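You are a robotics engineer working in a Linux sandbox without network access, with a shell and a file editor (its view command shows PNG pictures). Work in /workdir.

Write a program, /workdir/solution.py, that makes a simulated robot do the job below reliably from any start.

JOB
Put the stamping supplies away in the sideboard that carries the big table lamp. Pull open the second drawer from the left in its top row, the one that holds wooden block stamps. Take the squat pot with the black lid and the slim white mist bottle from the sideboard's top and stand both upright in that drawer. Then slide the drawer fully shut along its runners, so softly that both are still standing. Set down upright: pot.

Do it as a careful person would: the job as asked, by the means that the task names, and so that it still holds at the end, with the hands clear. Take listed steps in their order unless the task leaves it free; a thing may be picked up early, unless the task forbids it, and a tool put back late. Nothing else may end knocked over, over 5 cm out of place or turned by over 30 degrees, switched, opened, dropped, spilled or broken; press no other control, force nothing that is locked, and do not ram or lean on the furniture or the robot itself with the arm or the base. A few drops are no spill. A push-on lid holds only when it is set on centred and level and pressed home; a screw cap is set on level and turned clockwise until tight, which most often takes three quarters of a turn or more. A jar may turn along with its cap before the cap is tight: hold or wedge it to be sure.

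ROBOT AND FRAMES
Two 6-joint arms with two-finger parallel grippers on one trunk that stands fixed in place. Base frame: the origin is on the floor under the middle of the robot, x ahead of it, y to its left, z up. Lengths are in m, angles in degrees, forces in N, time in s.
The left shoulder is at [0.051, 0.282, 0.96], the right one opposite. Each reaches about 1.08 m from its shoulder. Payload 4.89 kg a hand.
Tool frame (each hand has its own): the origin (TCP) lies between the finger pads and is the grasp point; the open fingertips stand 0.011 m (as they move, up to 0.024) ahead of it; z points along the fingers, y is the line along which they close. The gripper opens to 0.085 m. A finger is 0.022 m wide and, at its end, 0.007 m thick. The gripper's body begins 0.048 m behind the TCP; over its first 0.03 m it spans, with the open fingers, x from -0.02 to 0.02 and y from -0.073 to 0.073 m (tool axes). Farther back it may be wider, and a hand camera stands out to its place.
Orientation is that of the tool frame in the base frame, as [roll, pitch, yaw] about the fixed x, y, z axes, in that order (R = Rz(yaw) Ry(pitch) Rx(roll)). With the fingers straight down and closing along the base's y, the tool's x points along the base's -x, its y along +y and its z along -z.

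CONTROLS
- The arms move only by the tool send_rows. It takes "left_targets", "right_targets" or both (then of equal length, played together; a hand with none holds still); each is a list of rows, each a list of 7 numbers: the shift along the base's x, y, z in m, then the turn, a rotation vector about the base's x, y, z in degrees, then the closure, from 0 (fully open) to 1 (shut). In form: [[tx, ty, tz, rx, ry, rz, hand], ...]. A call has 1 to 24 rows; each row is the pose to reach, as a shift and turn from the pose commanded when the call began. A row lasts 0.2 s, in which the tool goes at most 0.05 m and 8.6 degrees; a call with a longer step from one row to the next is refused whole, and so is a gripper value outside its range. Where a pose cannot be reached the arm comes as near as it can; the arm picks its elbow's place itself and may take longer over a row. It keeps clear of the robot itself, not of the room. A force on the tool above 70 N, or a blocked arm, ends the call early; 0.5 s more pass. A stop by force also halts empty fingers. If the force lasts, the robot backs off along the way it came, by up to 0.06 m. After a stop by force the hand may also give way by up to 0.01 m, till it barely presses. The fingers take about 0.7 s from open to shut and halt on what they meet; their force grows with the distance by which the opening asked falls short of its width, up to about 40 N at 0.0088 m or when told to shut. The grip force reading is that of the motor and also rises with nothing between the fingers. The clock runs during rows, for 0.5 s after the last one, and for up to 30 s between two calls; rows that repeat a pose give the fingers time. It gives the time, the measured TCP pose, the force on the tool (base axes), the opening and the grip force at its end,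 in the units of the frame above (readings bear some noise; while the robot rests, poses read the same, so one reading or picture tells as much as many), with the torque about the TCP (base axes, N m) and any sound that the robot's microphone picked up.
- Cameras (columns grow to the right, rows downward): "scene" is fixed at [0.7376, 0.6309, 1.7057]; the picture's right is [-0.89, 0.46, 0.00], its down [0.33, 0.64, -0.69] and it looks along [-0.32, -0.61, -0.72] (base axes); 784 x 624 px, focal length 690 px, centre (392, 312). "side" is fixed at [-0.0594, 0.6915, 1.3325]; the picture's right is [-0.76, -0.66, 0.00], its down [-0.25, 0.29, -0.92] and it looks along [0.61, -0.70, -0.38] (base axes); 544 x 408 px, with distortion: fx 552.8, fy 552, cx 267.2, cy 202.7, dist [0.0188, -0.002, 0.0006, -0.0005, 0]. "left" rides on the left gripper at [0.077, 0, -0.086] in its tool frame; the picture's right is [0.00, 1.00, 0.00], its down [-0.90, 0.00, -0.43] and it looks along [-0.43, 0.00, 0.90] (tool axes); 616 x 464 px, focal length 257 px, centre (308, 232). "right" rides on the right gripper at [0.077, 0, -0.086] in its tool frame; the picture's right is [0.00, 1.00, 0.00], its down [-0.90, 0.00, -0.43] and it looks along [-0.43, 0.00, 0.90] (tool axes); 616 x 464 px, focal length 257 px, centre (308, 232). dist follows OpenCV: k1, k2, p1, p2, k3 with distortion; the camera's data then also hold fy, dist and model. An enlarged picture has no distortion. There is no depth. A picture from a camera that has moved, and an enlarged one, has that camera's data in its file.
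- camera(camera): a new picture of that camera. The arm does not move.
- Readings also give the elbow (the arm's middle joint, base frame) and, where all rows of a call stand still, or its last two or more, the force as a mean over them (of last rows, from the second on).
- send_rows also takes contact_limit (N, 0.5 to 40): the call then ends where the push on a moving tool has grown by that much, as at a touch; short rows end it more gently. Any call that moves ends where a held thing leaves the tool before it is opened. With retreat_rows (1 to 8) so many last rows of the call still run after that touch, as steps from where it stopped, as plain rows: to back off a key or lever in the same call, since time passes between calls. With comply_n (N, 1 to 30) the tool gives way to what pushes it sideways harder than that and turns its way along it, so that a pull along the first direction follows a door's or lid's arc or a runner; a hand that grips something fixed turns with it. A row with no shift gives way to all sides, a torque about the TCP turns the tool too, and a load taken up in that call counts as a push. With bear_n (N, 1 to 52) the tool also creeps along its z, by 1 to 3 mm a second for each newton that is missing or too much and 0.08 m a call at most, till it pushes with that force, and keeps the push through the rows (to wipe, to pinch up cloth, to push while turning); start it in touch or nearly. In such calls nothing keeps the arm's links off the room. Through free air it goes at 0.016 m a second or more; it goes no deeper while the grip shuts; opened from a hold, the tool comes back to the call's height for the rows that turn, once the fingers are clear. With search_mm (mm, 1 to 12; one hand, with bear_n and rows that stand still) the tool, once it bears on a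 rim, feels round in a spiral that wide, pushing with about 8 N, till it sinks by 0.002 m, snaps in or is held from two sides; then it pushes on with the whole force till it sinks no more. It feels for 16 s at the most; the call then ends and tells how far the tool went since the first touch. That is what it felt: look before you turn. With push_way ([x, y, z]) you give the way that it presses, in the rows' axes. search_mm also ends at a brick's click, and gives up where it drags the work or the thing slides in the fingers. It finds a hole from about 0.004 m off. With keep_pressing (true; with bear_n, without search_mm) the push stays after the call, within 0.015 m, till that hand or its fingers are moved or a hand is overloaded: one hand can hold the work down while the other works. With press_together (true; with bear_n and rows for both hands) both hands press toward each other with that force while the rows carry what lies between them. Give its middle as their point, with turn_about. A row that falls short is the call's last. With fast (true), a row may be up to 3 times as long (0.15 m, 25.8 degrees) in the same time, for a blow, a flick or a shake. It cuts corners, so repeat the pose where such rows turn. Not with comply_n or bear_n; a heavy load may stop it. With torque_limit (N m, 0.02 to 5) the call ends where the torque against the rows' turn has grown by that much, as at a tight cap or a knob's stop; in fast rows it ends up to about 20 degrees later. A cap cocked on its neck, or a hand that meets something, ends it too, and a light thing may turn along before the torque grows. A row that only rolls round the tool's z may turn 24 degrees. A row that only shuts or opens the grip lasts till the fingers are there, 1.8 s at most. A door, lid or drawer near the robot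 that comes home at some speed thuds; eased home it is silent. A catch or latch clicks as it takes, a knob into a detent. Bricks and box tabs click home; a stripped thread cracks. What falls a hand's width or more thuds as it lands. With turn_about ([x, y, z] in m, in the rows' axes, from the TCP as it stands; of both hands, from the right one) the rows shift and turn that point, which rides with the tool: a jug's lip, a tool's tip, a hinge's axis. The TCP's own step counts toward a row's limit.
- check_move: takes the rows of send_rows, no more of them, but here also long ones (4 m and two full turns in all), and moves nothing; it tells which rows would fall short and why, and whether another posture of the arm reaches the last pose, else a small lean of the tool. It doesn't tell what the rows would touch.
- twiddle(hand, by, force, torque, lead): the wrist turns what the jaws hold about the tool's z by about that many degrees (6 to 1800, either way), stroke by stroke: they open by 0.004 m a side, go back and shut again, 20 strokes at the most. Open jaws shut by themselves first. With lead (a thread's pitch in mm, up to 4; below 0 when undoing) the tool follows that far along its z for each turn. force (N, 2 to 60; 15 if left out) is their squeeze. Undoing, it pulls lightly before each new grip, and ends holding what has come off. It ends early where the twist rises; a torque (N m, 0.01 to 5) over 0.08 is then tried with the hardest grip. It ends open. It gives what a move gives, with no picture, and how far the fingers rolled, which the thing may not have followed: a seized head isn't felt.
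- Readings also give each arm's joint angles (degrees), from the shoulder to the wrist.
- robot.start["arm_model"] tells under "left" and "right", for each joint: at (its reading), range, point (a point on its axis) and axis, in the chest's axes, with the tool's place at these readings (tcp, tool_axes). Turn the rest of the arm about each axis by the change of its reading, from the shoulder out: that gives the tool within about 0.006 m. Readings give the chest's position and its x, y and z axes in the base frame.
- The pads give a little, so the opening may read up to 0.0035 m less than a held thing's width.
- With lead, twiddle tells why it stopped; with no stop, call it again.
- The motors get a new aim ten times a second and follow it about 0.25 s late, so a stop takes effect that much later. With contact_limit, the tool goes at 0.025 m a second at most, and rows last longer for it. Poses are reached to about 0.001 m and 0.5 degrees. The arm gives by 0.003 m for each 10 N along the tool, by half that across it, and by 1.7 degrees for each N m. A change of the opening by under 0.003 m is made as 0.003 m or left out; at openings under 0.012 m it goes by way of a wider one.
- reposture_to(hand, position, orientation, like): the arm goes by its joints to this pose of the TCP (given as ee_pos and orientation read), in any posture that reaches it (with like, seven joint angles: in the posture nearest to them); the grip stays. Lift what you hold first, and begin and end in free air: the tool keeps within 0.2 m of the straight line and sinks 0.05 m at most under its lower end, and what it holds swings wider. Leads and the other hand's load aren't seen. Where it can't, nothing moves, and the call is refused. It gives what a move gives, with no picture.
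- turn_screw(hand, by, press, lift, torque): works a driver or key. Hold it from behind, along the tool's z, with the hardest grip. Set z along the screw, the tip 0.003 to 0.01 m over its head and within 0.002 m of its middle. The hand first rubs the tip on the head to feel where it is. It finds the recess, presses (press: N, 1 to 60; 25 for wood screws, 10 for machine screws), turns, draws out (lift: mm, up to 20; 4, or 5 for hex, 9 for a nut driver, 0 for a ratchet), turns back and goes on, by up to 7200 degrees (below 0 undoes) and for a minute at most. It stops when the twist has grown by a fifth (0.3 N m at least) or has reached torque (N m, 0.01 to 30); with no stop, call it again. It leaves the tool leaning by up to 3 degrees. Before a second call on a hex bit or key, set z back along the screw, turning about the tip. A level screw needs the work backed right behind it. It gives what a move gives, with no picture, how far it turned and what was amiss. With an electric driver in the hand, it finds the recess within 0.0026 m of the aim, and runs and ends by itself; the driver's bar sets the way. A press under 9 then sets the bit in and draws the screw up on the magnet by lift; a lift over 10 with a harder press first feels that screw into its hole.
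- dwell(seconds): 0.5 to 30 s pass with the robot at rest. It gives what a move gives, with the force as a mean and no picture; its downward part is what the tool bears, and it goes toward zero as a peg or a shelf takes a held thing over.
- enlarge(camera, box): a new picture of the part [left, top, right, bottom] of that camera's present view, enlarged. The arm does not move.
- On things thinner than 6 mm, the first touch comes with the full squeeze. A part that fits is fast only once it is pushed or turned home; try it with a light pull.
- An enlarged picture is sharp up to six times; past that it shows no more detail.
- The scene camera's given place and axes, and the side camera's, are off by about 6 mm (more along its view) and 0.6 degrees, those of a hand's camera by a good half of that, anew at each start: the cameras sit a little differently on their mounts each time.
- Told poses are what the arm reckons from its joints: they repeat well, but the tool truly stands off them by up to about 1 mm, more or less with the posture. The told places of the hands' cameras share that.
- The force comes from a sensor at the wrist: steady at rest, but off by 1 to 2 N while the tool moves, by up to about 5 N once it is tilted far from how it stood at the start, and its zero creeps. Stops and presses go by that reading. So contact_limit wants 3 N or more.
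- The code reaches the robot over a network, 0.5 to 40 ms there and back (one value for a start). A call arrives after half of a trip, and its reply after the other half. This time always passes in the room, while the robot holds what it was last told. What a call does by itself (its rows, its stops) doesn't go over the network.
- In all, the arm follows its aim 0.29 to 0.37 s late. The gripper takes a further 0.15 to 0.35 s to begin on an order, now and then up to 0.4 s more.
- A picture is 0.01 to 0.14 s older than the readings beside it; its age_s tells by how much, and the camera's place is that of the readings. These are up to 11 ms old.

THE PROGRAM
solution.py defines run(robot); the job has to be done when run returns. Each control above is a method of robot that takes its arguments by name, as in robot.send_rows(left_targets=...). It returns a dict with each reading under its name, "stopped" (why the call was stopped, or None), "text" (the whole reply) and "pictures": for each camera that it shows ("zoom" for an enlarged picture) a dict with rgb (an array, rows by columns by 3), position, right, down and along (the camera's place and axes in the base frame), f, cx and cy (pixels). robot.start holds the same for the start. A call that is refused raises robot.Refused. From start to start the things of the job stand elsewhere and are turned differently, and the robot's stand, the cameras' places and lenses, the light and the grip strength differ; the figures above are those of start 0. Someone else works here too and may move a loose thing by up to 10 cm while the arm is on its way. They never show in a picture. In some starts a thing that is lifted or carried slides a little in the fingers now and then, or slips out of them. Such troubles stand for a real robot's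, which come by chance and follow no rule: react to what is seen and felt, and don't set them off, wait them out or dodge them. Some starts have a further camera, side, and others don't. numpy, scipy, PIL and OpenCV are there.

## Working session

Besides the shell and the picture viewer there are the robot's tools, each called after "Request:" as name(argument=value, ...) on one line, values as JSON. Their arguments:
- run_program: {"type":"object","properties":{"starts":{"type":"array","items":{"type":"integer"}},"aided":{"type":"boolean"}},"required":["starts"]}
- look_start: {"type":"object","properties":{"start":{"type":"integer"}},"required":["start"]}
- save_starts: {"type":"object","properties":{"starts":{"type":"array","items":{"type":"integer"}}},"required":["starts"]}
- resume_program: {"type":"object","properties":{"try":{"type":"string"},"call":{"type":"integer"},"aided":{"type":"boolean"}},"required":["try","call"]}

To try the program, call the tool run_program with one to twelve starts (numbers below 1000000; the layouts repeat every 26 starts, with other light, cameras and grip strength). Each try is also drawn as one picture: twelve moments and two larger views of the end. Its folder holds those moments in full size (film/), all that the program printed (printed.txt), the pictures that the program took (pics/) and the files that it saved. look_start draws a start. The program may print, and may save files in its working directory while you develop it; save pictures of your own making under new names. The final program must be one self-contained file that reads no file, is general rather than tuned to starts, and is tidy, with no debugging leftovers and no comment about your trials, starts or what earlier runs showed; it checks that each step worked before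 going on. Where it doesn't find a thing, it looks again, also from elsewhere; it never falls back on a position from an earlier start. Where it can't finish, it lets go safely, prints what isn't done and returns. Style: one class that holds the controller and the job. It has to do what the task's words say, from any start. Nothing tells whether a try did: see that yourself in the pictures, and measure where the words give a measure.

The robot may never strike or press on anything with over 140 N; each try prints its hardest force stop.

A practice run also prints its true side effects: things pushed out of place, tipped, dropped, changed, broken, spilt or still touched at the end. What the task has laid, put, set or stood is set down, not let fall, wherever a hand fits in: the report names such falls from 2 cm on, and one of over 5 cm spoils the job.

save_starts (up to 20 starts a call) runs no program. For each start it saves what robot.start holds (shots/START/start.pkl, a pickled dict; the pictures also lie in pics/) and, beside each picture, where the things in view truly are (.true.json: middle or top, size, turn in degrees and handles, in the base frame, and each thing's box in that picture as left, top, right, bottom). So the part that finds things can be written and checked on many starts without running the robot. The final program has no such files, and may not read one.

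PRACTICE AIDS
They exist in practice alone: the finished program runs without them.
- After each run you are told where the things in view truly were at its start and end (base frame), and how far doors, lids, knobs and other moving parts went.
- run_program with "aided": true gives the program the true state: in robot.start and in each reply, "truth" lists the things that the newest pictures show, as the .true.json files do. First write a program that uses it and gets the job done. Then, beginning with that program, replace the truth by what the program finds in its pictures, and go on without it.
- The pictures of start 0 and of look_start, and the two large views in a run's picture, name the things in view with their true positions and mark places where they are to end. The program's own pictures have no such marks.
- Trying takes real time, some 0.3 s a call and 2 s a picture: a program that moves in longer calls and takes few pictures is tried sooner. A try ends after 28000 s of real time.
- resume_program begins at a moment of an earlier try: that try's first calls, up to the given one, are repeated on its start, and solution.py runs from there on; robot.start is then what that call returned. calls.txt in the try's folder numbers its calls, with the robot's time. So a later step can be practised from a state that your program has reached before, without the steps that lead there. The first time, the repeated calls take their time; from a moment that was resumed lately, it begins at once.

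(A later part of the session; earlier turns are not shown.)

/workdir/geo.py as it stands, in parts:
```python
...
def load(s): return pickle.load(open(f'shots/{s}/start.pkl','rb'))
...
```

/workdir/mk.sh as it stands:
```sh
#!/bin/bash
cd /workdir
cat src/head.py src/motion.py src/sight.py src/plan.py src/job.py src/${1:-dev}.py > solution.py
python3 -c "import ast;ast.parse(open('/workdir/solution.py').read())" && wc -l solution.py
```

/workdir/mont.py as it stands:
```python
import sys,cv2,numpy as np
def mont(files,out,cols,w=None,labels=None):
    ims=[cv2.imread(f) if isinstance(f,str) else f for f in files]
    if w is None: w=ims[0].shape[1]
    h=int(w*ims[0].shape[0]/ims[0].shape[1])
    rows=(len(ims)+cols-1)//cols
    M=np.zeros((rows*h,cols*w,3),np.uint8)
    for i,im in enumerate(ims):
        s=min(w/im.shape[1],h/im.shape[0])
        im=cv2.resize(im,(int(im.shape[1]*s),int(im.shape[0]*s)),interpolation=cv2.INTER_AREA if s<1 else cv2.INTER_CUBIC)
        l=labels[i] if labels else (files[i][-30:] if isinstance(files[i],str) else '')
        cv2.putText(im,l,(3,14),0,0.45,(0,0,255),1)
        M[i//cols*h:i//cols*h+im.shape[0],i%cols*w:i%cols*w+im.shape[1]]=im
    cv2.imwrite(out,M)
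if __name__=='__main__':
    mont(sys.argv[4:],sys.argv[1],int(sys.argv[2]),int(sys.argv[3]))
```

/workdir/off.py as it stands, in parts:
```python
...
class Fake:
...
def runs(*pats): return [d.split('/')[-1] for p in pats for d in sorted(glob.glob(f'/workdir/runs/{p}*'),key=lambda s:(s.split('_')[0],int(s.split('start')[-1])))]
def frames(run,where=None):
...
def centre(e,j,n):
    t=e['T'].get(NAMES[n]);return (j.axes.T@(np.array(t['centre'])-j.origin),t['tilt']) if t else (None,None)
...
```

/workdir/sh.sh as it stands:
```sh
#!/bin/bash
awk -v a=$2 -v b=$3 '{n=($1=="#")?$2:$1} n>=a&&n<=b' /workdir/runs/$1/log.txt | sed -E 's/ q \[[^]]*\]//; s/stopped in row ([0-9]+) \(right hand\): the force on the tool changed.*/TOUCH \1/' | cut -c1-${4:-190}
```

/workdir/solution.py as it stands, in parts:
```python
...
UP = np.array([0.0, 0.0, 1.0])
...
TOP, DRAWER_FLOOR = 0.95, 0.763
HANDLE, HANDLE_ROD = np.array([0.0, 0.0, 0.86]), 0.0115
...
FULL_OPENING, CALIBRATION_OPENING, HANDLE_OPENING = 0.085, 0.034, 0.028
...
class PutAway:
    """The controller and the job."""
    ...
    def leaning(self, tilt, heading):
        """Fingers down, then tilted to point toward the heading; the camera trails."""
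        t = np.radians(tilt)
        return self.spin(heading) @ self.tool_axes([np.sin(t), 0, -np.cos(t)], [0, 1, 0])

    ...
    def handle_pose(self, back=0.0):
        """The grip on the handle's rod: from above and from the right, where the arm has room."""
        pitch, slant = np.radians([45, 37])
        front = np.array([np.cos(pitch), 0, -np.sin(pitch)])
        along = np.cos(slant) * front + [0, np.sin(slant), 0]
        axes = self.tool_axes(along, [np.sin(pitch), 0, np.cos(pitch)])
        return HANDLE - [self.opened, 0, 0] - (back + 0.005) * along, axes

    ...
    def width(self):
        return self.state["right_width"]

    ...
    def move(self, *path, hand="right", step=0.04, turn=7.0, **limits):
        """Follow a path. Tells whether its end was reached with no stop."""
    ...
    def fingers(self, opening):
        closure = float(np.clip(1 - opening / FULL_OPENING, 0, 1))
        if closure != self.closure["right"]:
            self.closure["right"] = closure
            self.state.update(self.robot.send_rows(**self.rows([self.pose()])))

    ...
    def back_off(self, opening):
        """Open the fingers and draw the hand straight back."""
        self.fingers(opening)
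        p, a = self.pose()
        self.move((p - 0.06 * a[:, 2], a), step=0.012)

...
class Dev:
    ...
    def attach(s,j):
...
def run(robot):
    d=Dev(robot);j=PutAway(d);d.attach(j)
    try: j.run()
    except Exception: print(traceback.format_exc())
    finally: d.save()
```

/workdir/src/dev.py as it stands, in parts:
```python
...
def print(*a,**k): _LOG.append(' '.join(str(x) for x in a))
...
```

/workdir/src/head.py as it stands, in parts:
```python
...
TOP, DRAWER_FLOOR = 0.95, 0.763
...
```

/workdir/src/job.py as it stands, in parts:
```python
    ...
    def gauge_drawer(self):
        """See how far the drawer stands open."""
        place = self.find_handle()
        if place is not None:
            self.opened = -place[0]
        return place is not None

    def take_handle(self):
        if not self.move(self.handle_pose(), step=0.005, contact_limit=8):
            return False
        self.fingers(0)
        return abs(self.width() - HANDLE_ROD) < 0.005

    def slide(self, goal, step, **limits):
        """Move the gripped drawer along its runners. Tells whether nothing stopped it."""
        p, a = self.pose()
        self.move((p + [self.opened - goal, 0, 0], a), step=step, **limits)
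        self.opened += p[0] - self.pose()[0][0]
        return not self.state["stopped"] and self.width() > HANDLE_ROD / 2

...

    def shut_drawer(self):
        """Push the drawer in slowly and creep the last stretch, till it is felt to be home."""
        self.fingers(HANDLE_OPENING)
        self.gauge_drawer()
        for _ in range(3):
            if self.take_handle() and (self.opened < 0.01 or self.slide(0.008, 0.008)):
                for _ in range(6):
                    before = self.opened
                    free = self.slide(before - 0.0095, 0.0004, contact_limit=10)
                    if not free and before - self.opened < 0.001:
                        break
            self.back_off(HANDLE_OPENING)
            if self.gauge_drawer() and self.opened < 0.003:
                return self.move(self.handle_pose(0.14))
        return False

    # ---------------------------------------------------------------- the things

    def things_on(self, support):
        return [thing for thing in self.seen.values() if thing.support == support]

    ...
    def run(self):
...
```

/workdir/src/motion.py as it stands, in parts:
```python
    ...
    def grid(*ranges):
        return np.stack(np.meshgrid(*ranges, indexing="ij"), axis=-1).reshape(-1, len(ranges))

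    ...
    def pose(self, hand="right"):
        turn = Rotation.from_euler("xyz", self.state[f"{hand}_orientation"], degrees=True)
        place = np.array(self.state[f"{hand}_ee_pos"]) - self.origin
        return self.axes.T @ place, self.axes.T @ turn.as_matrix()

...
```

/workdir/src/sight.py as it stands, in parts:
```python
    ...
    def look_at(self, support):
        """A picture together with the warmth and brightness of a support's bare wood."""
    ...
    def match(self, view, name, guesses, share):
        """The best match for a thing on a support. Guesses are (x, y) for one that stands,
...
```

Request:
run_program(starts=[7,17,18,19,20,21,22,24,25], aided=true)

```text
start 7: the program ran to its end; ended at 180 s after 114 calls; force stops 0; side effects: none; picture: runs/012_start7/film.png
truly, at the start (base frame, m): lamp sideboard second upper drawer middle [0.71, 0.282, 0.813], slid to 0.0 (shut 0.0, open 0.26); primer pot middle [0.682, -0.102, 0.984], turned 4.0 degrees; ink mist bottle middle [0.622, -0.382, 1.017], turned 128.0 degrees; table lamp middle [0.79, 0.255, 1.162], turned -90.0 degrees; table lamp switch middle [0.789, 0.13, 1.01], turned to -12.0 degrees (shut -12.0, open 12.0); table lamp cord middle [0.77, 0.448, 0.964]
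truly, at the end (base frame, m): lamp sideboard second upper drawer middle [0.71, 0.282, 0.813], slid to 0.0 (shut 0.0, open 0.26); primer pot middle [0.688, 0.382, 0.797], turned 98.0 degrees; ink mist bottle middle [0.688, 0.308, 0.83], turned -143.0 degrees; table lamp switch middle [0.789, 0.13, 1.01], turned to -12.0 degrees (shut -12.0, open 12.0); table lamp middle [0.79, 0.255, 1.162], turned -90.0 degrees; lamp sideboard third upper drawer middle [0.71, -0.08, 0.813], slid to 0.0 (shut 0.0, open 0.26); table lamp cord middle [0.77, 0.448, 0.964]; lamp sideboard second lower drawer middle [0.71, 0.282, 0.635], slid to 0.0 (shut 0.0, open 0.26)
truly, parts that move: lamp sideboard second upper drawer slides from 0 (shut) to 260 (open) mm: 0 at the start, 0 to 239.9 on the way, 0 at the end; table lamp switch turns from -12 (shut) to 12 (open) degrees: -12 at the start, -12 to -12 on the way, -12 at the end; lamp sideboard second lower drawer slides from 0 (shut) to 260 (open) mm: 0 at the start, 0 to 0 on the way, 0 at the end; lamp sideboard third upper drawer slides from 0 (shut) to 260 (open) mm: 0 at the start, 0 to 0 on the way, 0 at the end; lamp sideboard first upper drawer slides from 0 (shut) to 260 (open) mm: 0 at the start, 0 to 0 on the way, 0 at the end; digit 1 key slides from 0 (shut) to 9 (open) mm: -0 at the start, -0 to -0 on the way, -0 at the end; letter q key slides from 0 (shut) to 9 (open) mm: -0 at the start, -0 to -0 on the way, -0 at the end; letter a key slides from 0 (shut) to 9 (open) mm: -0 at the start, -0 to -0 on the way, -0 at the end
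The pot and the bottle stand in the drawer, and it is shut.

start 17: the program ran to its end; ended at 184 s after 121 calls; force stops 0; side effects: none; picture: runs/012_start17/film.png
truly, at the start (base frame, m): lamp sideboard second upper drawer middle [0.71, 0.332, 0.813], slid to 0.0 (shut 0.0, open 0.26); primer pot middle [0.612, -0.193, 0.984], turned -94.0 degrees; ink mist bottle middle [0.784, -0.539, 1.017], turned -125.0 degrees; table lamp middle [0.79, 0.305, 1.162], turned -90.0 degrees; table lamp switch middle [0.789, 0.179, 1.01], turned to -12.0 degrees (shut -12.0, open 12.0); table lamp cord middle [0.77, 0.497, 0.964]
truly, at the end (base frame, m): lamp sideboard second upper drawer middle [0.71, 0.332, 0.813], slid to 0.0 (shut 0.0, open 0.26); primer pot middle [0.69, 0.432, 0.797], turned -4.0 degrees; ink mist bottle middle [0.689, 0.36, 0.83], turned 25.0 degrees; table lamp switch middle [0.789, 0.179, 1.01], turned to -12.0 degrees (shut -12.0, open 12.0); table lamp middle [0.79, 0.305, 1.162], turned -90.0 degrees; lamp sideboard third upper drawer middle [0.71, -0.031, 0.813], slid to 0.0 (shut 0.0, open 0.26); table lamp cord middle [0.77, 0.497, 0.964]; lamp sideboard second lower drawer middle [0.71, 0.332, 0.635], slid to 0.0 (shut 0.0, open 0.26)
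truly, parts that move: lamp sideboard second upper drawer slides from 0 (shut) to 260 (open) mm: 0 at the start, 0 to 240.3 on the way, 0 at the end; table lamp switch turns from -12 (shut) to 12 (open) degrees: -12 at the start, -12 to -12 on the way, -12 at the end; lamp sideboard second lower drawer slides from 0 (shut) to 260 (open) mm: 0 at the start, 0 to 0 on the way, 0 at the end; lamp sideboard third upper drawer slides from 0 (shut) to 260 (open) mm: 0 at the start, 0 to 0 on the way, 0 at the end; lamp sideboard first upper drawer slides from 0 (shut) to 260 (open) mm: 0 at the start, 0 to 0 on the way, 0 at the end; digit 1 key slides from 0 (shut) to 9 (open) mm: -0 at the start, -0 to -0 on the way, -0 at the end; letter q key slides from 0 (shut) to 9 (open) mm: -0 at the start, -0 to -0 on the way, -0 at the end; letter a key slides from 0 (shut) to 9 (open) mm: -0 at the start, -0 to -0 on the way, -0 at the end
The pot and the bottle stand in the drawer, and it is shut.

start 18: the program ran to its end; ended at 197 s after 129 calls; force stops 0; side effects: none; picture: runs/012_start18/film.png
truly, at the start (base frame, m): lamp sideboard second upper drawer middle [0.71, 0.232, 0.813], slid to 0.0 (shut 0.0, open 0.26); primer pot middle [0.795, -0.61, 0.984], turned 159.0 degrees; ink mist bottle middle [0.729, -0.462, 1.017], turned 141.0 degrees; table lamp middle [0.79, 0.205, 1.162], turned -90.0 degrees; table lamp switch middle [0.789, 0.08, 1.01], turned to -12.0 degrees (shut -12.0, open 12.0)
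truly, at the end (base frame, m): lamp sideboard second upper drawer middle [0.71, 0.232, 0.813], slid to 0.0 (shut 0.0, open 0.26); primer pot middle [0.688, 0.333, 0.797], turned -66.0 degrees; ink mist bottle middle [0.688, 0.258, 0.83], turned -129.0 degrees; table lamp switch middle [0.789, 0.08, 1.01], turned to -12.0 degrees (shut -12.0, open 12.0); table lamp middle [0.79, 0.205, 1.162], turned -90.0 degrees; lamp sideboard third upper drawer middle [0.71, -0.13, 0.813], slid to 0.0 (shut 0.0, open 0.26); table lamp cord middle [0.77, 0.398, 0.964]; lamp sideboard second lower drawer middle [0.71, 0.232, 0.635], slid to 0.0 (shut 0.0, open 0.26)
truly, parts that move: lamp sideboard second upper drawer slides from 0 (shut) to 260 (open) mm: 0 at the start, 0 to 239.5 on the way, 0 at the end; table lamp switch turns from -12 (shut) to 12 (open) degrees: -12 at the start, -12 to -12 on the way, -12 at the end; lamp sideboard second lower drawer slides from 0 (shut) to 260 (open) mm: 0 at the start, 0 to 0 on the way, 0 at the end; lamp sideboard third upper drawer slides from 0 (shut) to 260 (open) mm: 0 at the start, 0 to 0 on the way, 0 at the end; lamp sideboard first upper drawer slides from 0 (shut) to 260 (open) mm: 0 at the start, 0 to 0 on the way, 0 at the end; digit 1 key slides from 0 (shut) to 9 (open) mm: -0 at the start, -0 to -0 on the way, -0 at the end; letter q key slides from 0 (shut) to 9 (open) mm: -0 at the start, -0 to -0 on the way, -0 at the end; letter a key slides from 0 (shut) to 9 (open) mm: -0 at the start, -0 to -0 on the way, -0 at the end
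The pot and the bottle stand in the drawer, and it is shut.

start 19: the program ran to its end; ended at 184 s after 123 calls; force stops 0; side effects: none; picture: runs/012_start19/film.png
truly, at the start (base frame, m): lamp sideboard second upper drawer middle [0.71, 0.282, 0.813], slid to 0.0 (shut 0.0, open 0.26); primer pot middle [0.609, -0.298, 0.984], turned -64.0 degrees; ink mist bottle middle [0.81, -0.545, 1.017], turned -155.0 degrees; table lamp middle [0.79, 0.255, 1.162], turned -90.0 degrees
truly, at the end (base frame, m): lamp sideboard second upper drawer middle [0.71, 0.282, 0.813], slid to 0.0 (shut 0.0, open 0.26); primer pot middle [0.688, 0.383, 0.797], turned 31.0 degrees; ink mist bottle middle [0.688, 0.309, 0.83], turned -33.0 degrees; table lamp switch middle [0.789, 0.129, 1.01], turned to -12.0 degrees (shut -12.0, open 12.0); table lamp middle [0.79, 0.255, 1.162], turned -90.0 degrees; lamp sideboard third upper drawer middle [0.71, -0.081, 0.813], slid to 0.0 (shut 0.0, open 0.26); table lamp cord middle [0.77, 0.447, 0.964]; lamp sideboard second lower drawer middle [0.71, 0.282, 0.635], slid to 0.0 (shut 0.0, open 0.26)
truly, parts that move: lamp sideboard second upper drawer slides from 0 (shut) to 260 (open) mm: 0 at the start, 0 to 238.3 on the way, 0 at the end; table lamp switch turns from -12 (shut) to 12 (open) degrees: -12 at the start, -12 to -12 on the way, -12 at the end; lamp sideboard second lower drawer slides from 0 (shut) to 260 (open) mm: 0 at the start, 0 to 0 on the way, 0 at the end; lamp sideboard third upper drawer slides from 0 (shut) to 260 (open) mm: 0 at the start, 0 to 0 on the way, 0 at the end; lamp sideboard first upper drawer slides from 0 (shut) to 260 (open) mm: 0 at the start, 0 to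 0 on the way, 0 at the end; digit 1 key slides from 0 (shut) to 9 (open) mm: -0 at the start, -0 to -0 on the way, -0 at the end; letter q key slides from 0 (shut) to 9 (open) mm: -0 at the start, -0 to -0 on the way, -0 at the end; letter a key slides from 0 (shut) to 9 (open) mm: -0 at the start, -0 to -0 on the way, -0 at the end
The pot and the bottle stand in the drawer, and it is shut.

start 20: the program ran to its end; ended at 188 s after 122 calls; force stops 0; side effects: none; picture: runs/012_start20/film.png
truly, at the start (base frame, m): lamp sideboard second upper drawer middle [0.71, 0.232, 0.813], slid to 0.0 (shut 0.0, open 0.26); primer pot middle [0.637, -0.607, 0.984], turned 72.0 degrees; ink mist bottle middle [0.7, -0.365, 1.017], turned 116.0 degrees; table lamp middle [0.79, 0.205, 1.162], turned -90.0 degrees; table lamp switch middle [0.789, 0.079, 1.01], turned to -12.0 degrees (shut -12.0, open 12.0); table lamp cord middle [0.77, 0.397, 0.964]; flower block stamp middle [0.88, -0.346, 0.964], turned -90.0 degrees; lamp sideboard third upper drawer middle [0.71, -0.131, 0.813], slid to 0.0 (shut 0.0, open 0.26); flower block stamp middle [0.88, -0.446, 0.964], turned -90.0 degrees
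truly, at the end (base frame, m): lamp sideboard second upper drawer middle [0.71, 0.232, 0.813], slid to 0.0 (shut 0.0, open 0.26); primer pot middle [0.688, 0.331, 0.797], turned 162.0 degrees; ink mist bottle middle [0.689, 0.256, 0.83], turned -154.0 degrees; table lamp switch middle [0.789, 0.079, 1.01], turned to -12.0 degrees (shut -12.0, open 12.0); table lamp middle [0.79, 0.205, 1.162], turned -90.0 degrees; lamp sideboard third upper drawer middle [0.71, -0.131, 0.813], slid to 0.0 (shut 0.0, open 0.26); table lamp cord middle [0.77, 0.397, 0.964]; lamp sideboard second lower drawer middle [0.71, 0.232, 0.635], slid to 0.0 (shut 0.0, open 0.26)
truly, parts that move: lamp sideboard second upper drawer slides from 0 (shut) to 260 (open) mm: 0 at the start, 0 to 239.5 on the way, 0 at the end; table lamp switch turns from -12 (shut) to 12 (open) degrees: -12 at the start, -12 to -12 on the way, -12 at the end; lamp sideboard third upper drawer slides from 0 (shut) to 260 (open) mm: 0 at the start, 0 to 0 on the way, 0 at the end; lamp sideboard second lower drawer slides from 0 (shut) to 260 (open) mm: 0 at the start, 0 to 0 on the way, 0 at the end; lamp sideboard first upper drawer slides from 0 (shut) to 260 (open) mm: 0 at the start, 0 to 0 on the way, 0 at the end; digit 1 key slides from 0 (shut) to 9 (open) mm: -0 at the start, -0 to -0 on the way, -0 at the end; letter q key slides from 0 (shut) to 9 (open) mm: -0 at the start, -0 to -0 on the way, -0 at the end; letter a key slides from 0 (shut) to 9 (open) mm: -0 at the start, -0 to -0 on the way, -0 at the end
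The pot and the bottle stand in the drawer, and it is shut.

start 21: the program ran to its end; ended at 193 s after 121 calls; force stops 0; side effects: none; picture: runs/012_start21/film.png
truly, at the start (base frame, m): lamp sideboard second upper drawer middle [0.71, 0.232, 0.813], slid to 0.0 (shut 0.0, open 0.26); primer pot middle [0.756, -0.33, 0.984], turned 122.0 degrees; ink mist bottle middle [0.778, -0.536, 1.017], turned -6.0 degrees; table lamp middle [0.79, 0.205, 1.162], turned -90.0 degrees; table lamp cord middle [0.77, 0.397, 0.964]
truly, at the end (base frame, m): lamp sideboard second upper drawer middle [0.71, 0.232, 0.813], slid to 0.0 (shut 0.0, open 0.26); primer pot middle [0.689, 0.333, 0.797], turned -148.0 degrees; ink mist bottle middle [0.69, 0.258, 0.83], turned 84.0 degrees; table lamp switch middle [0.789, 0.079, 1.01], turned to -12.0 degrees (shut -12.0, open 12.0); table lamp middle [0.79, 0.205, 1.162], turned -90.0 degrees; lamp sideboard third upper drawer middle [0.71, -0.131, 0.813], slid to 0.0 (shut 0.0, open 0.26); table lamp cord middle [0.77, 0.397, 0.964]; lamp sideboard second lower drawer middle [0.71, 0.232, 0.635], slid to 0.0 (shut 0.0, open 0.26)
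truly, parts that move: lamp sideboard second upper drawer slides from 0 (shut) to 260 (open) mm: 0 at the start, 0 to 239.9 on the way, 0 at the end; lamp sideboard second lower drawer slides from 0 (shut) to 260 (open) mm: 0 at the start, 0 to 0 on the way, 0 at the end; lamp sideboard third upper drawer slides from 0 (shut) to 260 (open) mm: 0 at the start, 0 to 0 on the way, 0 at the end; lamp sideboard first upper drawer slides from 0 (shut) to 260 (open) mm: 0 at the start, 0 to 0 on the way, 0 at the end; table lamp switch turns from -12 (shut) to 12 (open) degrees: -12 at the start, -12 to -12 on the way, -12 at the end; digit 1 key slides from 0 (shut) to 9 (open) mm: -0 at the start, -0 to -0 on the way, -0 at the end; letter q key slides from 0 (shut) to 9 (open) mm: -0 at the start, -0 to -0 on the way, -0 at the end; letter a key slides from 0 (shut) to 9 (open) mm: -0 at the start, -0 to -0 on the way, -0 at the end
The pot and the bottle stand in the drawer, and it is shut.

start 22: the program ran to its end; ended at 186 s after 120 calls; force stops 0; side effects: none; picture: runs/012_start22/film.png
truly, at the start (base frame, m): lamp sideboard second upper drawer middle [0.76, 0.282, 0.813], slid to 0.0 (shut 0.0, open 0.26); primer pot middle [0.681, -0.322, 0.984], turned -160.0 degrees; ink mist bottle middle [0.687, -0.45, 1.017], turned 153.0 degrees; table lamp middle [0.84, 0.255, 1.162], turned -90.0 degrees; table lamp switch middle [0.839, 0.13, 1.01], turned to -12.0 degrees (shut -12.0, open 12.0); table lamp cord middle [0.82, 0.448, 0.964]
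truly, at the end (base frame, m): lamp sideboard second upper drawer middle [0.76, 0.282, 0.813], slid to 0.0 (shut 0.0, open 0.26); primer pot middle [0.737, 0.382, 0.797], turned -70.0 degrees; ink mist bottle middle [0.737, 0.307, 0.83], turned -118.0 degrees; table lamp switch middle [0.839, 0.13, 1.01], turned to -12.0 degrees (shut -12.0, open 12.0); table lamp middle [0.84, 0.255, 1.162], turned -90.0 degrees; lamp sideboard third upper drawer middle [0.76, -0.08, 0.813], slid to 0.0 (shut 0.0, open 0.26); table lamp cord middle [0.82, 0.448, 0.964]; lamp sideboard second lower drawer middle [0.76, 0.282, 0.635], slid to 0.0 (shut 0.0, open 0.26)
truly, parts that move: lamp sideboard second upper drawer slides from 0 (shut) to 260 (open) mm: 0 at the start, 0 to 241 on the way, 0 at the end; table lamp switch turns from -12 (shut) to 12 (open) degrees: -12 at the start, -12 to -12 on the way, -12 at the end; lamp sideboard second lower drawer slides from 0 (shut) to 260 (open) mm: 0 at the start, 0 to 0 on the way, 0 at the end; lamp sideboard third upper drawer slides from 0 (shut) to 260 (open) mm: 0 at the start, 0 to 0 on the way, 0 at the end; lamp sideboard first upper drawer slides from 0 (shut) to 260 (open) mm: 0 at the start, 0 to 0 on the way, 0 at the end; digit 1 key slides from 0 (shut) to 9 (open) mm: -0 at the start, -0 to -0 on the way, -0 at the end; letter q key slides from 0 (shut) to 9 (open) mm: -0 at the start, -0 to -0 on the way, -0 at the end; letter a key slides from 0 (shut) to 9 (open) mm: -0 at the start, -0 to -0 on the way, -0 at the end
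The pot and the bottle stand in the drawer, and it is shut.

start 24: the program ran to its end; ended at 175 s after 112 calls; force stops 0; side effects: none; picture: runs/012_start24/film.png
truly, at the start (base frame, m): lamp sideboard second upper drawer middle [0.76, 0.282, 0.813], slid to 0.0 (shut 0.0, open 0.26); primer pot middle [0.673, -0.142, 0.984], turned -110.0 degrees; ink mist bottle middle [0.823, -0.129, 1.017], turned -101.0 degrees; table lamp middle [0.84, 0.255, 1.162], turned -90.0 degrees; table lamp switch middle [0.839, 0.129, 1.01], turned to -12.0 degrees (shut -12.0, open 12.0); lamp sideboard third upper drawer middle [0.76, -0.081, 0.813], slid to 0.0 (shut 0.0, open 0.26)
truly, at the end (base frame, m): lamp sideboard second upper drawer middle [0.76, 0.282, 0.813], slid to 0.0 (shut 0.0, open 0.26); primer pot middle [0.739, 0.382, 0.797], turned -16.0 degrees; ink mist bottle middle [0.738, 0.309, 0.83], turned -12.0 degrees; table lamp switch middle [0.839, 0.129, 1.01], turned to -12.0 degrees (shut -12.0, open 12.0); table lamp middle [0.84, 0.255, 1.162], turned -90.0 degrees; lamp sideboard third upper drawer middle [0.76, -0.081, 0.813], slid to 0.0 (shut 0.0, open 0.26); table lamp cord middle [0.82, 0.447, 0.964]; lamp sideboard second lower drawer middle [0.76, 0.282, 0.635], slid to 0.0 (shut 0.0, open 0.26)
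truly, parts that move: lamp sideboard second upper drawer slides from 0 (shut) to 260 (open) mm: 0 at the start, 0 to 239.7 on the way, 0 at the end; table lamp switch turns from -12 (shut) to 12 (open) degrees: -12 at the start, -12 to -12 on the way, -12 at the end; lamp sideboard third upper drawer slides from 0 (shut) to 260 (open) mm: 0 at the start, 0 to 0 on the way, 0 at the end; lamp sideboard second lower drawer slides from 0 (shut) to 260 (open) mm: 0 at the start, 0 to 0 on the way, 0 at the end; lamp sideboard first upper drawer slides from 0 (shut) to 260 (open) mm: 0 at the start, 0 to 0 on the way, 0 at the end; digit 1 key slides from 0 (shut) to 9 (open) mm: -0 at the start, -0 to -0 on the way, -0 at the end; letter q key slides from 0 (shut) to 9 (open) mm: -0 at the start, -0 to -0 on the way, -0 at the end; letter a key slides from 0 (shut) to 9 (open) mm: -0 at the start, -0 to -0 on the way, -0 at the end
The pot and the bottle stand in the drawer, and it is shut.

start 25: the program ran to its end; ended at 189 s after 120 calls; force stops 0; side effects: none; picture: runs/012_start25/film.png
truly, at the start (base frame, m): lamp sideboard second upper drawer middle [0.71, 0.232, 0.813], slid to 0.0 (shut 0.0, open 0.26); primer pot middle [0.623, -0.463, 0.984], turned -101.0 degrees; ink mist bottle middle [0.716, -0.558, 1.017], turned -72.0 degrees; table lamp middle [0.79, 0.205, 1.162], turned -90.0 degrees; table lamp switch middle [0.789, 0.079, 1.01], turned to -12.0 degrees (shut -12.0, open 12.0); table lamp cord middle [0.77, 0.397, 0.964]; flower block stamp middle [0.88, -0.215, 0.964], turned -90.0 degrees; lamp sideboard third upper drawer middle [0.71, -0.131, 0.813], slid to 0.0 (shut 0.0, open 0.26); flower block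 stamp middle [0.88, -0.115, 0.964], turned -90.0 degrees
truly, at the end (base frame, m): lamp sideboard second upper drawer middle [0.71, 0.232, 0.813], slid to 0.0 (shut 0.0, open 0.26); primer pot middle [0.688, 0.333, 0.797], turned -10.0 degrees; ink mist bottle middle [0.688, 0.259, 0.83], turned 19.0 degrees; table lamp switch middle [0.789, 0.079, 1.01], turned to -12.0 degrees (shut -12.0, open 12.0); table lamp middle [0.79, 0.205, 1.162], turned -90.0 degrees; lamp sideboard third upper drawer middle [0.71, -0.131, 0.813], slid to 0.0 (shut 0.0, open 0.26); table lamp cord middle [0.77, 0.397, 0.964]; lamp sideboard second lower drawer middle [0.71, 0.232, 0.635], slid to 0.0 (shut 0.0, open 0.26)
truly, parts that move: lamp sideboard second upper drawer slides from 0 (shut) to 260 (open) mm: 0 at the start, 0 to 238.9 on the way, 0 at the end; table lamp switch turns from -12 (shut) to 12 (open) degrees: -12 at the start, -12 to -12 on the way, -12 at the end; lamp sideboard third upper drawer slides from 0 (shut) to 260 (open) mm: 0 at the start, 0 to 0 on the way, 0 at the end; lamp sideboard second lower drawer slides from 0 (shut) to 260 (open) mm: 0 at the start, 0 to 0 on the way, 0 at the end; lamp sideboard first upper drawer slides from 0 (shut) to 260 (open) mm: 0 at the start, 0 to 0 on the way, 0 at the end; digit 1 key slides from 0 (shut) to 9 (open) mm: -0 at the start, -0 to -0 on the way, -0 at the end; letter q key slides from 0 (shut) to 9 (open) mm: -0 at the start, -0 to -0 on the way, -0 at the end; letter a key slides from 0 (shut) to 9 (open) mm: -0 at the start, -0 to -0 on the way, -0 at the end
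The pot and the bottle stand in the drawer, and it is shut.
```

```bash
cd /workdir && python3 chk.py 012; ./sh.sh 012_start17 1 130 170 | grep -v "^# [0-9]* t" | sed -E 's/ +/ /g' | head -90
```

```text
012_start7: minmark 0.75 maxerr 6.0 stamps 2 shut ['0.2400', '0.2399', '0.0001']
012_start17: minmark 0.7 maxerr 4.0 stamps 2 shut ['0.2391', '0.2401', '-0.0001']
012_start18: minmark 0.74 maxerr 6.0 stamps 2 shut ['0.2395', '0.2395', '-0.0002']
      66 see_hold None len 0.030 tilt 0 true [-0. -2.  5.] 1 err [-2.  1.  1.] mark 0.72
012_start19: minmark 0.49 maxerr 4.0 stamps 2 shut ['0.2369', '0.2370', '-0.0025']
012_start20: minmark 0.7 maxerr 5.0 stamps 2 shut ['0.2399', '0.2378', '-0.0008']
012_start21: minmark 0.78 maxerr 4.0 stamps 2 shut ['0.2399', '0.2403', '0.0004']
012_start22: minmark 0.8 maxerr 4.0 stamps 2 shut ['0.2425', '0.2419', '-0.0004']
012_start24: minmark 0.83 maxerr 6.0 stamps 2 shut ['0.2403', '0.2404', '0.0017']
      86 see_hold None len 0.071 tilt 0 true [ 0.  1. 11.] 0 err [ 1. -1. -1.] mark 0.72
012_start25: minmark 0.79 maxerr 4.0 stamps 2 shut ['0.2392', '0.2388', '0.0010']
 2 see_handle_row [[0.557, 0.697, 0.86], [0.555, 0.332, 0.86], [0.552, -0.029, 0.86]] 
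 3 find_sideboard True 
 7 calibrate True [0.0016 0.0018 0.0039] 
 11 see_handle [0.0031 0.0008 0.86 ] 
 13 take_handle True 
 20 see_handle [-0.2391 -0.0004 0.86 ] 
 20 gauge_drawer True 0.2391 0.86 
 24 note_stamps [[0.02, 0.04, 0.82], [0.02, -0.11, 0.82], [0.02, 0.11, 0.82]] 
 24 open_drawer True 
 28 recognise pot [ 0.053 -0.524 0.95 ] up 1.0 mark 0.90 err [-1. 1. 0.] tilt 0; bottle [ 0.226 -0.87 0.95 ] up 1.0 mark 0.87 err [-0. 1. 1.] tilt 0; 
 28 note_stamps [[0.32, -0.57, 0.98], [0.32, -0.67, 0.98]] 
 31 recognise pot [ 0.053 -0.524 0.95 ] up 1.0 mark 0.90 err [-1. 1. 0.] tilt 0; bottle [ 0.226 -0.87 0.95 ] up 1.0 mark 0.87 err [-0. 1. 1.] tilt 0; 
 31 note_stamps [[0.32, -0.57, 0.98], [0.32, -0.67, 0.98]] 
 31 survey None 
 31 plan_grasp pot heading 15 tilt 25 open 0.085 
 31 plan_route [[0.053, -0.524, 0.97, 15.0], [0.07, -0.34, 0.97, 10.0], [0.065, -0.1, 0.97, 20.0]] 
 31 plan_grasp bottle heading -45 tilt 36 open 0.085 
 31 plan_route [[0.226, -0.87, 0.97, -45.0], [0.07, -0.34, 0.97, 10.0], [0.065, -0.1, 0.97, 20.0]] 
 34 track [0.0011 0. 0. ] pot [ 0.054 -0.524 0.95 ] up 1.0 mark 0.90 err [0. 1. 0.] tilt 0; 
 36 track [ 0.0011 -0.0001 0. ] pot [ 0.055 -0.525 0.95 ] up 1.0 mark 0.90 err [1. 1. 0.] tilt 0; 
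 38 track [0.0015 0.0002 0. ] pot [ 0.055 -0.524 0.95 ] up 1.0 mark 0.89 err [1. 2. 0.] tilt 0; 
 40 track [0.0016 0.0002 0. ] pot [ 0.054 -0.525 0.95 ] up 1.0 mark 0.89 err [-0. 1. 0.] tilt 0; 
 42 track [0.0021 0.0004 0. ] pot [ 0.055 -0.525 0.95 ] up 1.0 mark 0.90 err [1. 1. 0.] tilt 0; 
 44 pick True 
 44 plan_route [[0.055, -0.524, 0.97, 15.216], [0.07, -0.34, 0.97, 10.0], [0.065, -0.1, 0.97, 20.0]] 
 46 see_hold None len 0.031 tilt 0 true [0. 1. 5.] 0 err [ 2. -0. 0.] mark 0.71 
 48 see_hold None len 0.031 tilt 0 true [-0. -0. 5.] 0 err [1. 0. 1.] mark 0.71 
 50 see_hold None len 0.031 tilt 0 true [ 0. -0. 6.] 0 err [1. 1. 1.] mark 0.72 
 52 see_hold None len 0.031 tilt 0 true [0. 1. 5.] 0 err [ 1. -0. 1.] mark 0.74 
 54 see_hold None len 0.031 tilt 0 true [-0. 0. 5.] 0 err [1. 0. 0.] mark 0.73 
 54 carry True 
 54 plan_landing [-0.109 0.1 0.838] 105 
 56 see_hold None len 0.030 tilt 0 true [0. 0. 6.] 0 err [0. 1. 2.] mark 0.79 
 56 bring True 
 58 see_hold None len 0.030 tilt 0 true [-1. 0. 5.] 0 err [0. 1. 1.] mark 0.80 
 61 let_go True 
 61 deliver None 
 65 recognise bottle [ 0.226 -0.87 0.95 ] up 1.0 mark 0.87 err [-0. 1. 1.] tilt 0; pot [-0.11 0.101 0.763] up 1.0 mark 0.95 err [-2. 2. 0.] tilt 0; 
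 65 plan_grasp bottle heading -45 tilt 36 open 0.085 
 65 plan_route [[0.226, -0.87, 0.97, -45.0], [0.07, -0.34, 0.97, 10.0], [0.065, -0.1, 0.97, 20.0]] 
 69 track [ 0.0001 -0.001 0. ] bottle [ 0.226 -0.873 0.95 ] up 1.0 mark 0.88 err [ 0. -1. 1.] tilt 0; 
 71 track [-0.0005 -0.0004 0. ] bottle [ 0.225 -0.871 0.95 ] up 1.0 mark 0.86 err [-1. 1. 1.] tilt 0; 
 73 track [-0.0001 -0.0005 0. ] bottle [ 0.229 -0.875 0.95 ] up 1.0 mark 0.72 err [ 3. -3. 1.] tilt 0; 
 75 track [-0.0005 -0.001 0. ] bottle [ 0.223 -0.871 0.95 ] up 1.0 mark 0.70 err [-3. 1. 1.] tilt 0; 
 77 pick True 
 77 plan_route [[0.225, -0.871, 0.97, -44.983], [0.07, -0.34, 0.97, 10.0], [0.065, -0.1, 0.97, 20.0]] 
 79 see_hold None len 0.064 tilt 0 true [-3. -0. 6.] 0 err [-1. 1. 0.] mark 0.73 
 81 see_hold None len 0.064 tilt 0 true [-3. 1. 6.] 0 err [-1. 0. 0.] mark 0.70 
 83 see_hold None len 0.063 tilt 0 true [-3. 0. 6.] 0 err [-2. 1. 1.] mark 0.61 
 85 see_hold None len 0.062 tilt 0 true [-3. 0. 6.] 0 err [-1. -0. 2.] mark 0.67 
 87 see_hold None len 0.064 tilt 0 true [-2. 0. 6.] 0 err [-1. -0. 0.] mark 0.75 
 89 see_hold None len 0.062 tilt 0 true [-3. 1. 6.] 0 err [-1. -1. 2.] mark 0.62 
 91 see_hold None len 0.063 tilt 0 true [-3. 0. 6.] 0 err [-1. -1. 1.] mark 0.61 
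 93 see_hold None len 0.064 tilt 0 true [-3. 0. 6.] 0 err [-1. -1. 0.] mark 0.61 
 93 carry True 
 93 plan_landing [-0.109 0.025 0.838] 105 
 95 see_hold None len 0.068 tilt 0 true [-3. 0. 6.] 0 err [ 1. -1. -4.] mark 0.60 
 95 bring True 
 97 see_hold None len 0.062 tilt 0 true [-3. 0. 6.] 0 err [ 0. -1. 2.] mark 0.55 
 100 let_go True 
 100 deliver None 
 104 recognise bottle [-0.11 0.03 0.763] up 1.0 mark 0.90 err [-1. 2. 1.] tilt 0; pot [-0.111 0.101 0.763] up 1.0 mark 0.96 err [-3. 2. 0.] tilt 0; 
 104 stow_things True 
 109 see_handle [-0.2401 -0.0002 0.86 ] 
 109 gauge_drawer True 0.2401 0.84 
 111 take_handle True 
 120 see_handle [ 0.0001 -0.0003 0.86 ] 
 120 gauge_drawer True -0.0001 0.82 
 121 shut_drawer True 
```

```bash
cd /workdir && cat > w1.py <<'EOF'
from off import *
import sys
from multiprocessing import Pool
def one(r):
    out=[]
    for e,h,j in frames(r,['pick','carry']):
        p,a=j.pose()
        on=j.things_on(TOP)
        if not on: continue
        n=j.held.name if j.held else min(on,key=lambda t:np.linalg.norm((t.foot-p)[:2])).name
        for t in on:
            if t.name==n: continue
            v=j.look_at(TOP);st=np.arange(-.108,.109,.006);t0=time.process_time()
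            m=j.match(v,t.name,t.foot[:2]+j.grid(st,st),.65)
            c,_=centre(e,j,t.name)
            out.append((r,e['n'],t.name,'carry' if j.held else 'pick',m.mark,np.linalg.norm((m.foot-c)[:2]),*(t.foot-p)[:2],time.process_time()-t0))
    return out
if __name__=='__main__':
    o=sum(Pool(6).map(one,runs(*sys.argv[1:])),[]);pickle.dump(o,open('v/w1.pkl','wb'))
    print(len(o),'cpu',np.mean([x[-1] for x in o]))
    for x in sorted([x for x in o if x[5]>.012],key=lambda x:-x[4])[:14]: print(x[:4],np.round(x[4:8],3))
    for k in('pick','carry'):
      for lo,hi in((0,.12),(.12,.16),(.16,.2),(.2,.3),(.3,1)):
        q=[x for x in o if x[3]==k and lo<np.hypot(x[6],x[7])<=hi];print(k,lo,hi,len(q),sum(x[4]>.55 and x[5]<.012 for x in q))
EOF
nproc; OMP_NUM_THREADS=1 timeout 550 python3 w1.py 009 010 011 012
```

```text
2
368 cpu 0.0707172086494565
('010_start3', 37, 'bottle', 'pick') [0.734 0.016 0.128 0.073]
('010_start4', 51, 'bottle', 'pick') [0.634 0.014 0.14  0.223]
('010_start23', 35, 'bottle', 'pick') [0.626 0.027 0.102 0.01 ]
('010_start4', 53, 'bottle', 'pick') [0.601 0.025 0.141 0.223]
('012_start24', 40, 'bottle', 'pick') [0.581 0.027 0.159 0.016]
('010_start23', 37, 'bottle', 'pick') [0.504 0.088 0.106 0.011]
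('011_start6', 46, 'bottle', 'carry') [ 0.435  0.062  0.315 -0.329]
('010_start9', 39, 'bottle', 'pick') [0.426 0.016 0.123 0.395]
('010_start5', 37, 'bottle', 'pick') [ 0.401  0.118  0.145 -0.285]
('010_start14', 45, 'bottle', 'carry') [ 0.373  0.09   0.261 -0.274]
('010_start5', 47, 'bottle', 'carry') [ 0.369  0.141  0.251 -0.434]
('010_start5', 45, 'bottle', 'carry') [ 0.364  0.142  0.197 -0.361]
('010_start14', 43, 'bottle', 'carry') [ 0.362  0.131  0.258 -0.166]
('010_start2', 39, 'bottle', 'pick') [ 0.362  0.133 -0.118 -0.076]
pick 0 0.12 5 2
pick 0.12 0.16 55 26
pick 0.16 0.2 8 3
pick 0.2 0.3 45 18
pick 0.3 1 44 16
carry 0 0.12 10 3
carry 0.12 0.16 19 3
carry 0.16 0.2 14 3
carry 0.2 0.3 35 1
carry 0.3 1 132 1
```

```bash
cd /workdir && python3 - <<'EOF'
def sub(f,a,b):
    s=open(f).read();assert s.count(a)==1,(f,a,s.count(a));open(f,'w').write(s.replace(a,b))
J='src/job.py'
s=open(J).read();i=s.index('    def shut_drawer(');k=s.index('    # ---------------------------------------------------------------- the things')
open(J,'w').write(s[:i]+'''    def push_home(self):
        """Push the gripped drawer in slowly and creep the last stretch, till it is felt to be home."""
        if self.opened > 0.01 and not self.slide(0.008, 0.008):
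            return False
        for _ in range(6):
            before = self.opened
            free = self.slide(before - 0.0095, 0.0004, contact_limit=10)
            if not free and before - self.opened < 0.001:
                return self.width() > HANDLE_ROD / 2
        return False

    def shut_drawer(self):
        self.fingers(HANDLE_OPENING)
        self.gauge_drawer()
        for _ in range(3):
            home = self.take_handle() and self.push_home()
            self.back_off(HANDLE_OPENING)
            if self.gauge_drawer() and home and self.opened < 0.005:
                return self.move(self.handle_pose(0.14))
        return False

'''+s[k:])
EOF
cat > scen.py <<'EOF'
# practice-only: builds solution.py with a staged drop.  usage: scen.py "{(hx,hy-ish key):...}"
import sys,subprocess
subprocess.run(['./mk.sh'])
s=open('solution.py').read()
s=s.replace("    d=Dev(robot);j=PutAway(d);d.attach(j)\n",f'''    d=Dev(robot);j=PutAway(d);d.attach(j)
    name,where,tilt={sys.argv[1]}
    st=dict(done=False,n=0);ch=j.check_hold;pl=j.plan_landing
    def plan_landing(pose,load,support):
        out=pl(pose,load,support)
        if out and not st['done'] and where=='drawer' and load.name==name and support==DRAWER_FLOOR: st['n']=1;return out[:2]
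        return out
    def check_hold():
        if not st['done'] and j.held.name==name:
            if where=='top': st['n']+=1
            if st['n']>=1:
                st['done']=True;p,a=j.pose()
                if tilt: j.move((p+[0,0,0.012],a),(p+[0,0,0.012],a@Rotation.from_euler('y',tilt,degrees=True).as_matrix()))
                j.fingers(FULL_OPENING)
                if where=='top': j.move((p+[0,0,0.09],a))
                j.fingers(0);print('STAGED DROP',d.n)
        return ch()
    j.plan_landing=plan_landing;j.check_hold=check_hold
''')
open('solution.py','w').write(s)
EOF
python3 scen.py "'bottle','drawer',8"; python3 - <<'EOF'
import sys;sys.path.insert(0,'/workdir')
from off import *
j=PutAway(Fake({}));a=j.leaning(36,0)
for t in(30,-30):
    b=a@Rotation.from_euler('y',t,degrees=True).as_matrix();print(t,b[:,2],b@a.T@UP)
EOF
```

```text
1025 solution.py
30 [ 0.1045  0.     -0.9945] [0.5   0.    0.866]
-30 [ 0.9135  0.     -0.4067] [-0.5    0.     0.866]
```

Request:
run_program(starts=[27,46], aided=true)

```text
start 27: the program ran to its end; ended at 288 s after 200 calls; force stops 0; side effects: none; picture: runs/013_start27/film.png
truly, at the start (base frame, m): lamp sideboard second upper drawer middle [0.76, 0.282, 0.813], slid to 0.0 (shut 0.0, open 0.26); primer pot middle [0.7, -0.571, 0.984], turned 89.0 degrees; ink mist bottle middle [0.873, -0.5, 1.017], turned -1.0 degrees
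truly, at the end (base frame, m): lamp sideboard second upper drawer middle [0.519, 0.282, 0.813], slid to 0.2404 (shut 0.0, open 0.26); primer pot middle [0.494, 0.385, 0.797], turned 162.0 degrees; lamp sideboard second upper drawer top [0.56, 0.282, 0.763], turned -90.0 degrees; ink mist bottle middle [0.539, 0.357, 0.83], turned -176.0 degrees; star block stamp middle [0.63, 0.32, 0.805], turned -90.0 degrees; star block stamp middle [0.63, 0.39, 0.805], turned -90.0 degrees; flower block stamp middle [0.63, 0.319, 0.777], turned -90.0 degrees; star block stamp middle [0.629, 0.39, 0.777], turned -94.0 degrees; table lamp cord middle [0.82, 0.448, 0.964]; table lamp middle [0.84, 0.255, 1.162], turned -90.0 degrees; table lamp plug middle [0.88, 0.5, 0.985], turned -90.0 degrees; lamp sideboard second lower drawer middle [0.76, 0.282, 0.635], slid to 0.0 (shut 0.0, open 0.26); lamp sideboard first upper drawer middle [0.76, 0.645, 0.813], slid to 0.0 (shut 0.0, open 0.26); clay ornament middle [0.81, 0.65, 1.036], turned -90.0 degrees; slate paperweight middle [0.7, 0.73, 0.954], turned -80.0 degrees
truly, parts that move: lamp sideboard second upper drawer slides from 0 (shut) to 260 (open) mm: 0 at the start, 0 to 240.4 on the way, 240.4 at the end; lamp sideboard second lower drawer slides from 0 (shut) to 260 (open) mm: 0 at the start, 0 to 0 on the way, 0 at the end; lamp sideboard third upper drawer slides from 0 (shut) to 260 (open) mm: 0 at the start, 0 to 0 on the way, 0 at the end; lamp sideboard first upper drawer slides from 0 (shut) to 260 (open) mm: 0 at the start, 0 to 0 on the way, 0 at the end; table lamp switch turns from -12 (shut) to 12 (open) degrees: -12 at the start, -12 to -12 on the way, -12 at the end; digit 1 key slides from 0 (shut) to 9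 (open) mm: -0 at the start, -0 to -0 on the way, -0 at the end; letter q key slides from 0 (shut) to 9 (open) mm: -0 at the start, -0 to -0 on the way, -0 at the end; letter a key slides from 0 (shut) to 9 (open) mm: -0 at the start, -0 to -0 on the way, -0 at the end
Not done: stand the pot and the bottle in the drawer; shut the drawer

start 46: the program ran to its end; ended at 200 s after 168 calls; force stops 0; side effects: mister tipped; mister was dropped, not set down; ink mist bottle was let fall 23 cm into its place; picture: runs/013_start46/film.png
truly, at the start (base frame, m): lamp sideboard second upper drawer middle [0.71, 0.232, 0.813], slid to 0.0 (shut 0.0, open 0.26); primer pot middle [0.637, -0.607, 0.984], turned 72.0 degrees; ink mist bottle middle [0.7, -0.365, 1.017], turned 116.0 degrees; table lamp middle [0.79, 0.205, 1.162], turned -90.0 degrees; table lamp switch middle [0.789, 0.08, 1.01], turned to -12.0 degrees (shut -12.0, open 12.0); table lamp cord middle [0.77, 0.398, 0.964]
truly, at the end (base frame, m): lamp sideboard second upper drawer middle [0.47, 0.232, 0.813], slid to 0.2402 (shut 0.0, open 0.26); primer pot middle [0.45, 0.333, 0.797], turned 147.0 degrees; lamp sideboard second upper drawer top [0.51, 0.232, 0.763], turned -90.0 degrees; ink mist bottle middle [0.501, 0.212, 0.784], turned -177.0 degrees; digit 1 key middle [0.723, -0.728, 1.019], slid to -0.0 (shut 0.0, open 0.009); letter q key middle [0.702, -0.739, 1.01], slid to -0.0 (shut 0.0, open 0.009); letter a key middle [0.681, -0.75, 1.001], slid to -0.0 (shut 0.0, open 0.009); digit 2 key middle [0.723, -0.75, 1.019], slid to -0.0 (shut 0.0, open 0.009); letter w key middle [0.702, -0.761, 1.01], slid to -0.0 (shut 0.0, open 0.009); letter z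 key middle [0.66, -0.761, 0.992], slid to -0.0 (shut 0.0, open 0.009); letter s key middle [0.681, -0.773, 1.001], slid to -0.0 (shut 0.0, open 0.009); digit 3 key middle [0.723, -0.773, 1.019], slid to -0.0 (shut 0.0, open 0.009); letter e key middle [0.702, -0.784, 1.01], slid to -0.0 (shut 0.0, open 0.009); letter x key middle [0.66, -0.784, 0.992], slid to -0.0 (shut 0.0, open 0.009); letter d key middle [0.681, -0.795, 1.001], slid to -0.0 (shut 0.0, open 0.009); digit 4 key middle [0.723, -0.795, 1.019], slid to -0.0 (shut 0.0, open 0.009)
truly, parts that move: lamp sideboard second upper drawer slides from 0 (shut) to 260 (open) mm: 0 at the start, 0 to 240.2 on the way, 240.2 at the end; table lamp switch turns from -12 (shut) to 12 (open) degrees: -12 at the start, -12 to -12 on the way, -12 at the end; lamp sideboard second lower drawer slides from 0 (shut) to 260 (open) mm: 0 at the start, 0 to 0 on the way, 0 at the end; lamp sideboard third upper drawer slides from 0 (shut) to 260 (open) mm: 0 at the start, 0 to 0 on the way, 0 at the end; lamp sideboard first upper drawer slides from 0 (shut) to 260 (open) mm: 0 at the start, 0 to 0 on the way, 0 at the end; digit 1 key slides from 0 (shut) to 9 (open) mm: -0 at the start, -0 to -0 on the way, -0 at the end; letter q key slides from 0 (shut) to 9 (open) mm: -0 at the start, -0 to -0 on the way, -0 at the end; letter a key slides from 0 (shut) to 9 (open) mm: -0 at the start, -0 to -0 on the way, -0 at the end
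Not done: stand the pot and the bottle in the drawer; shut the drawer
```

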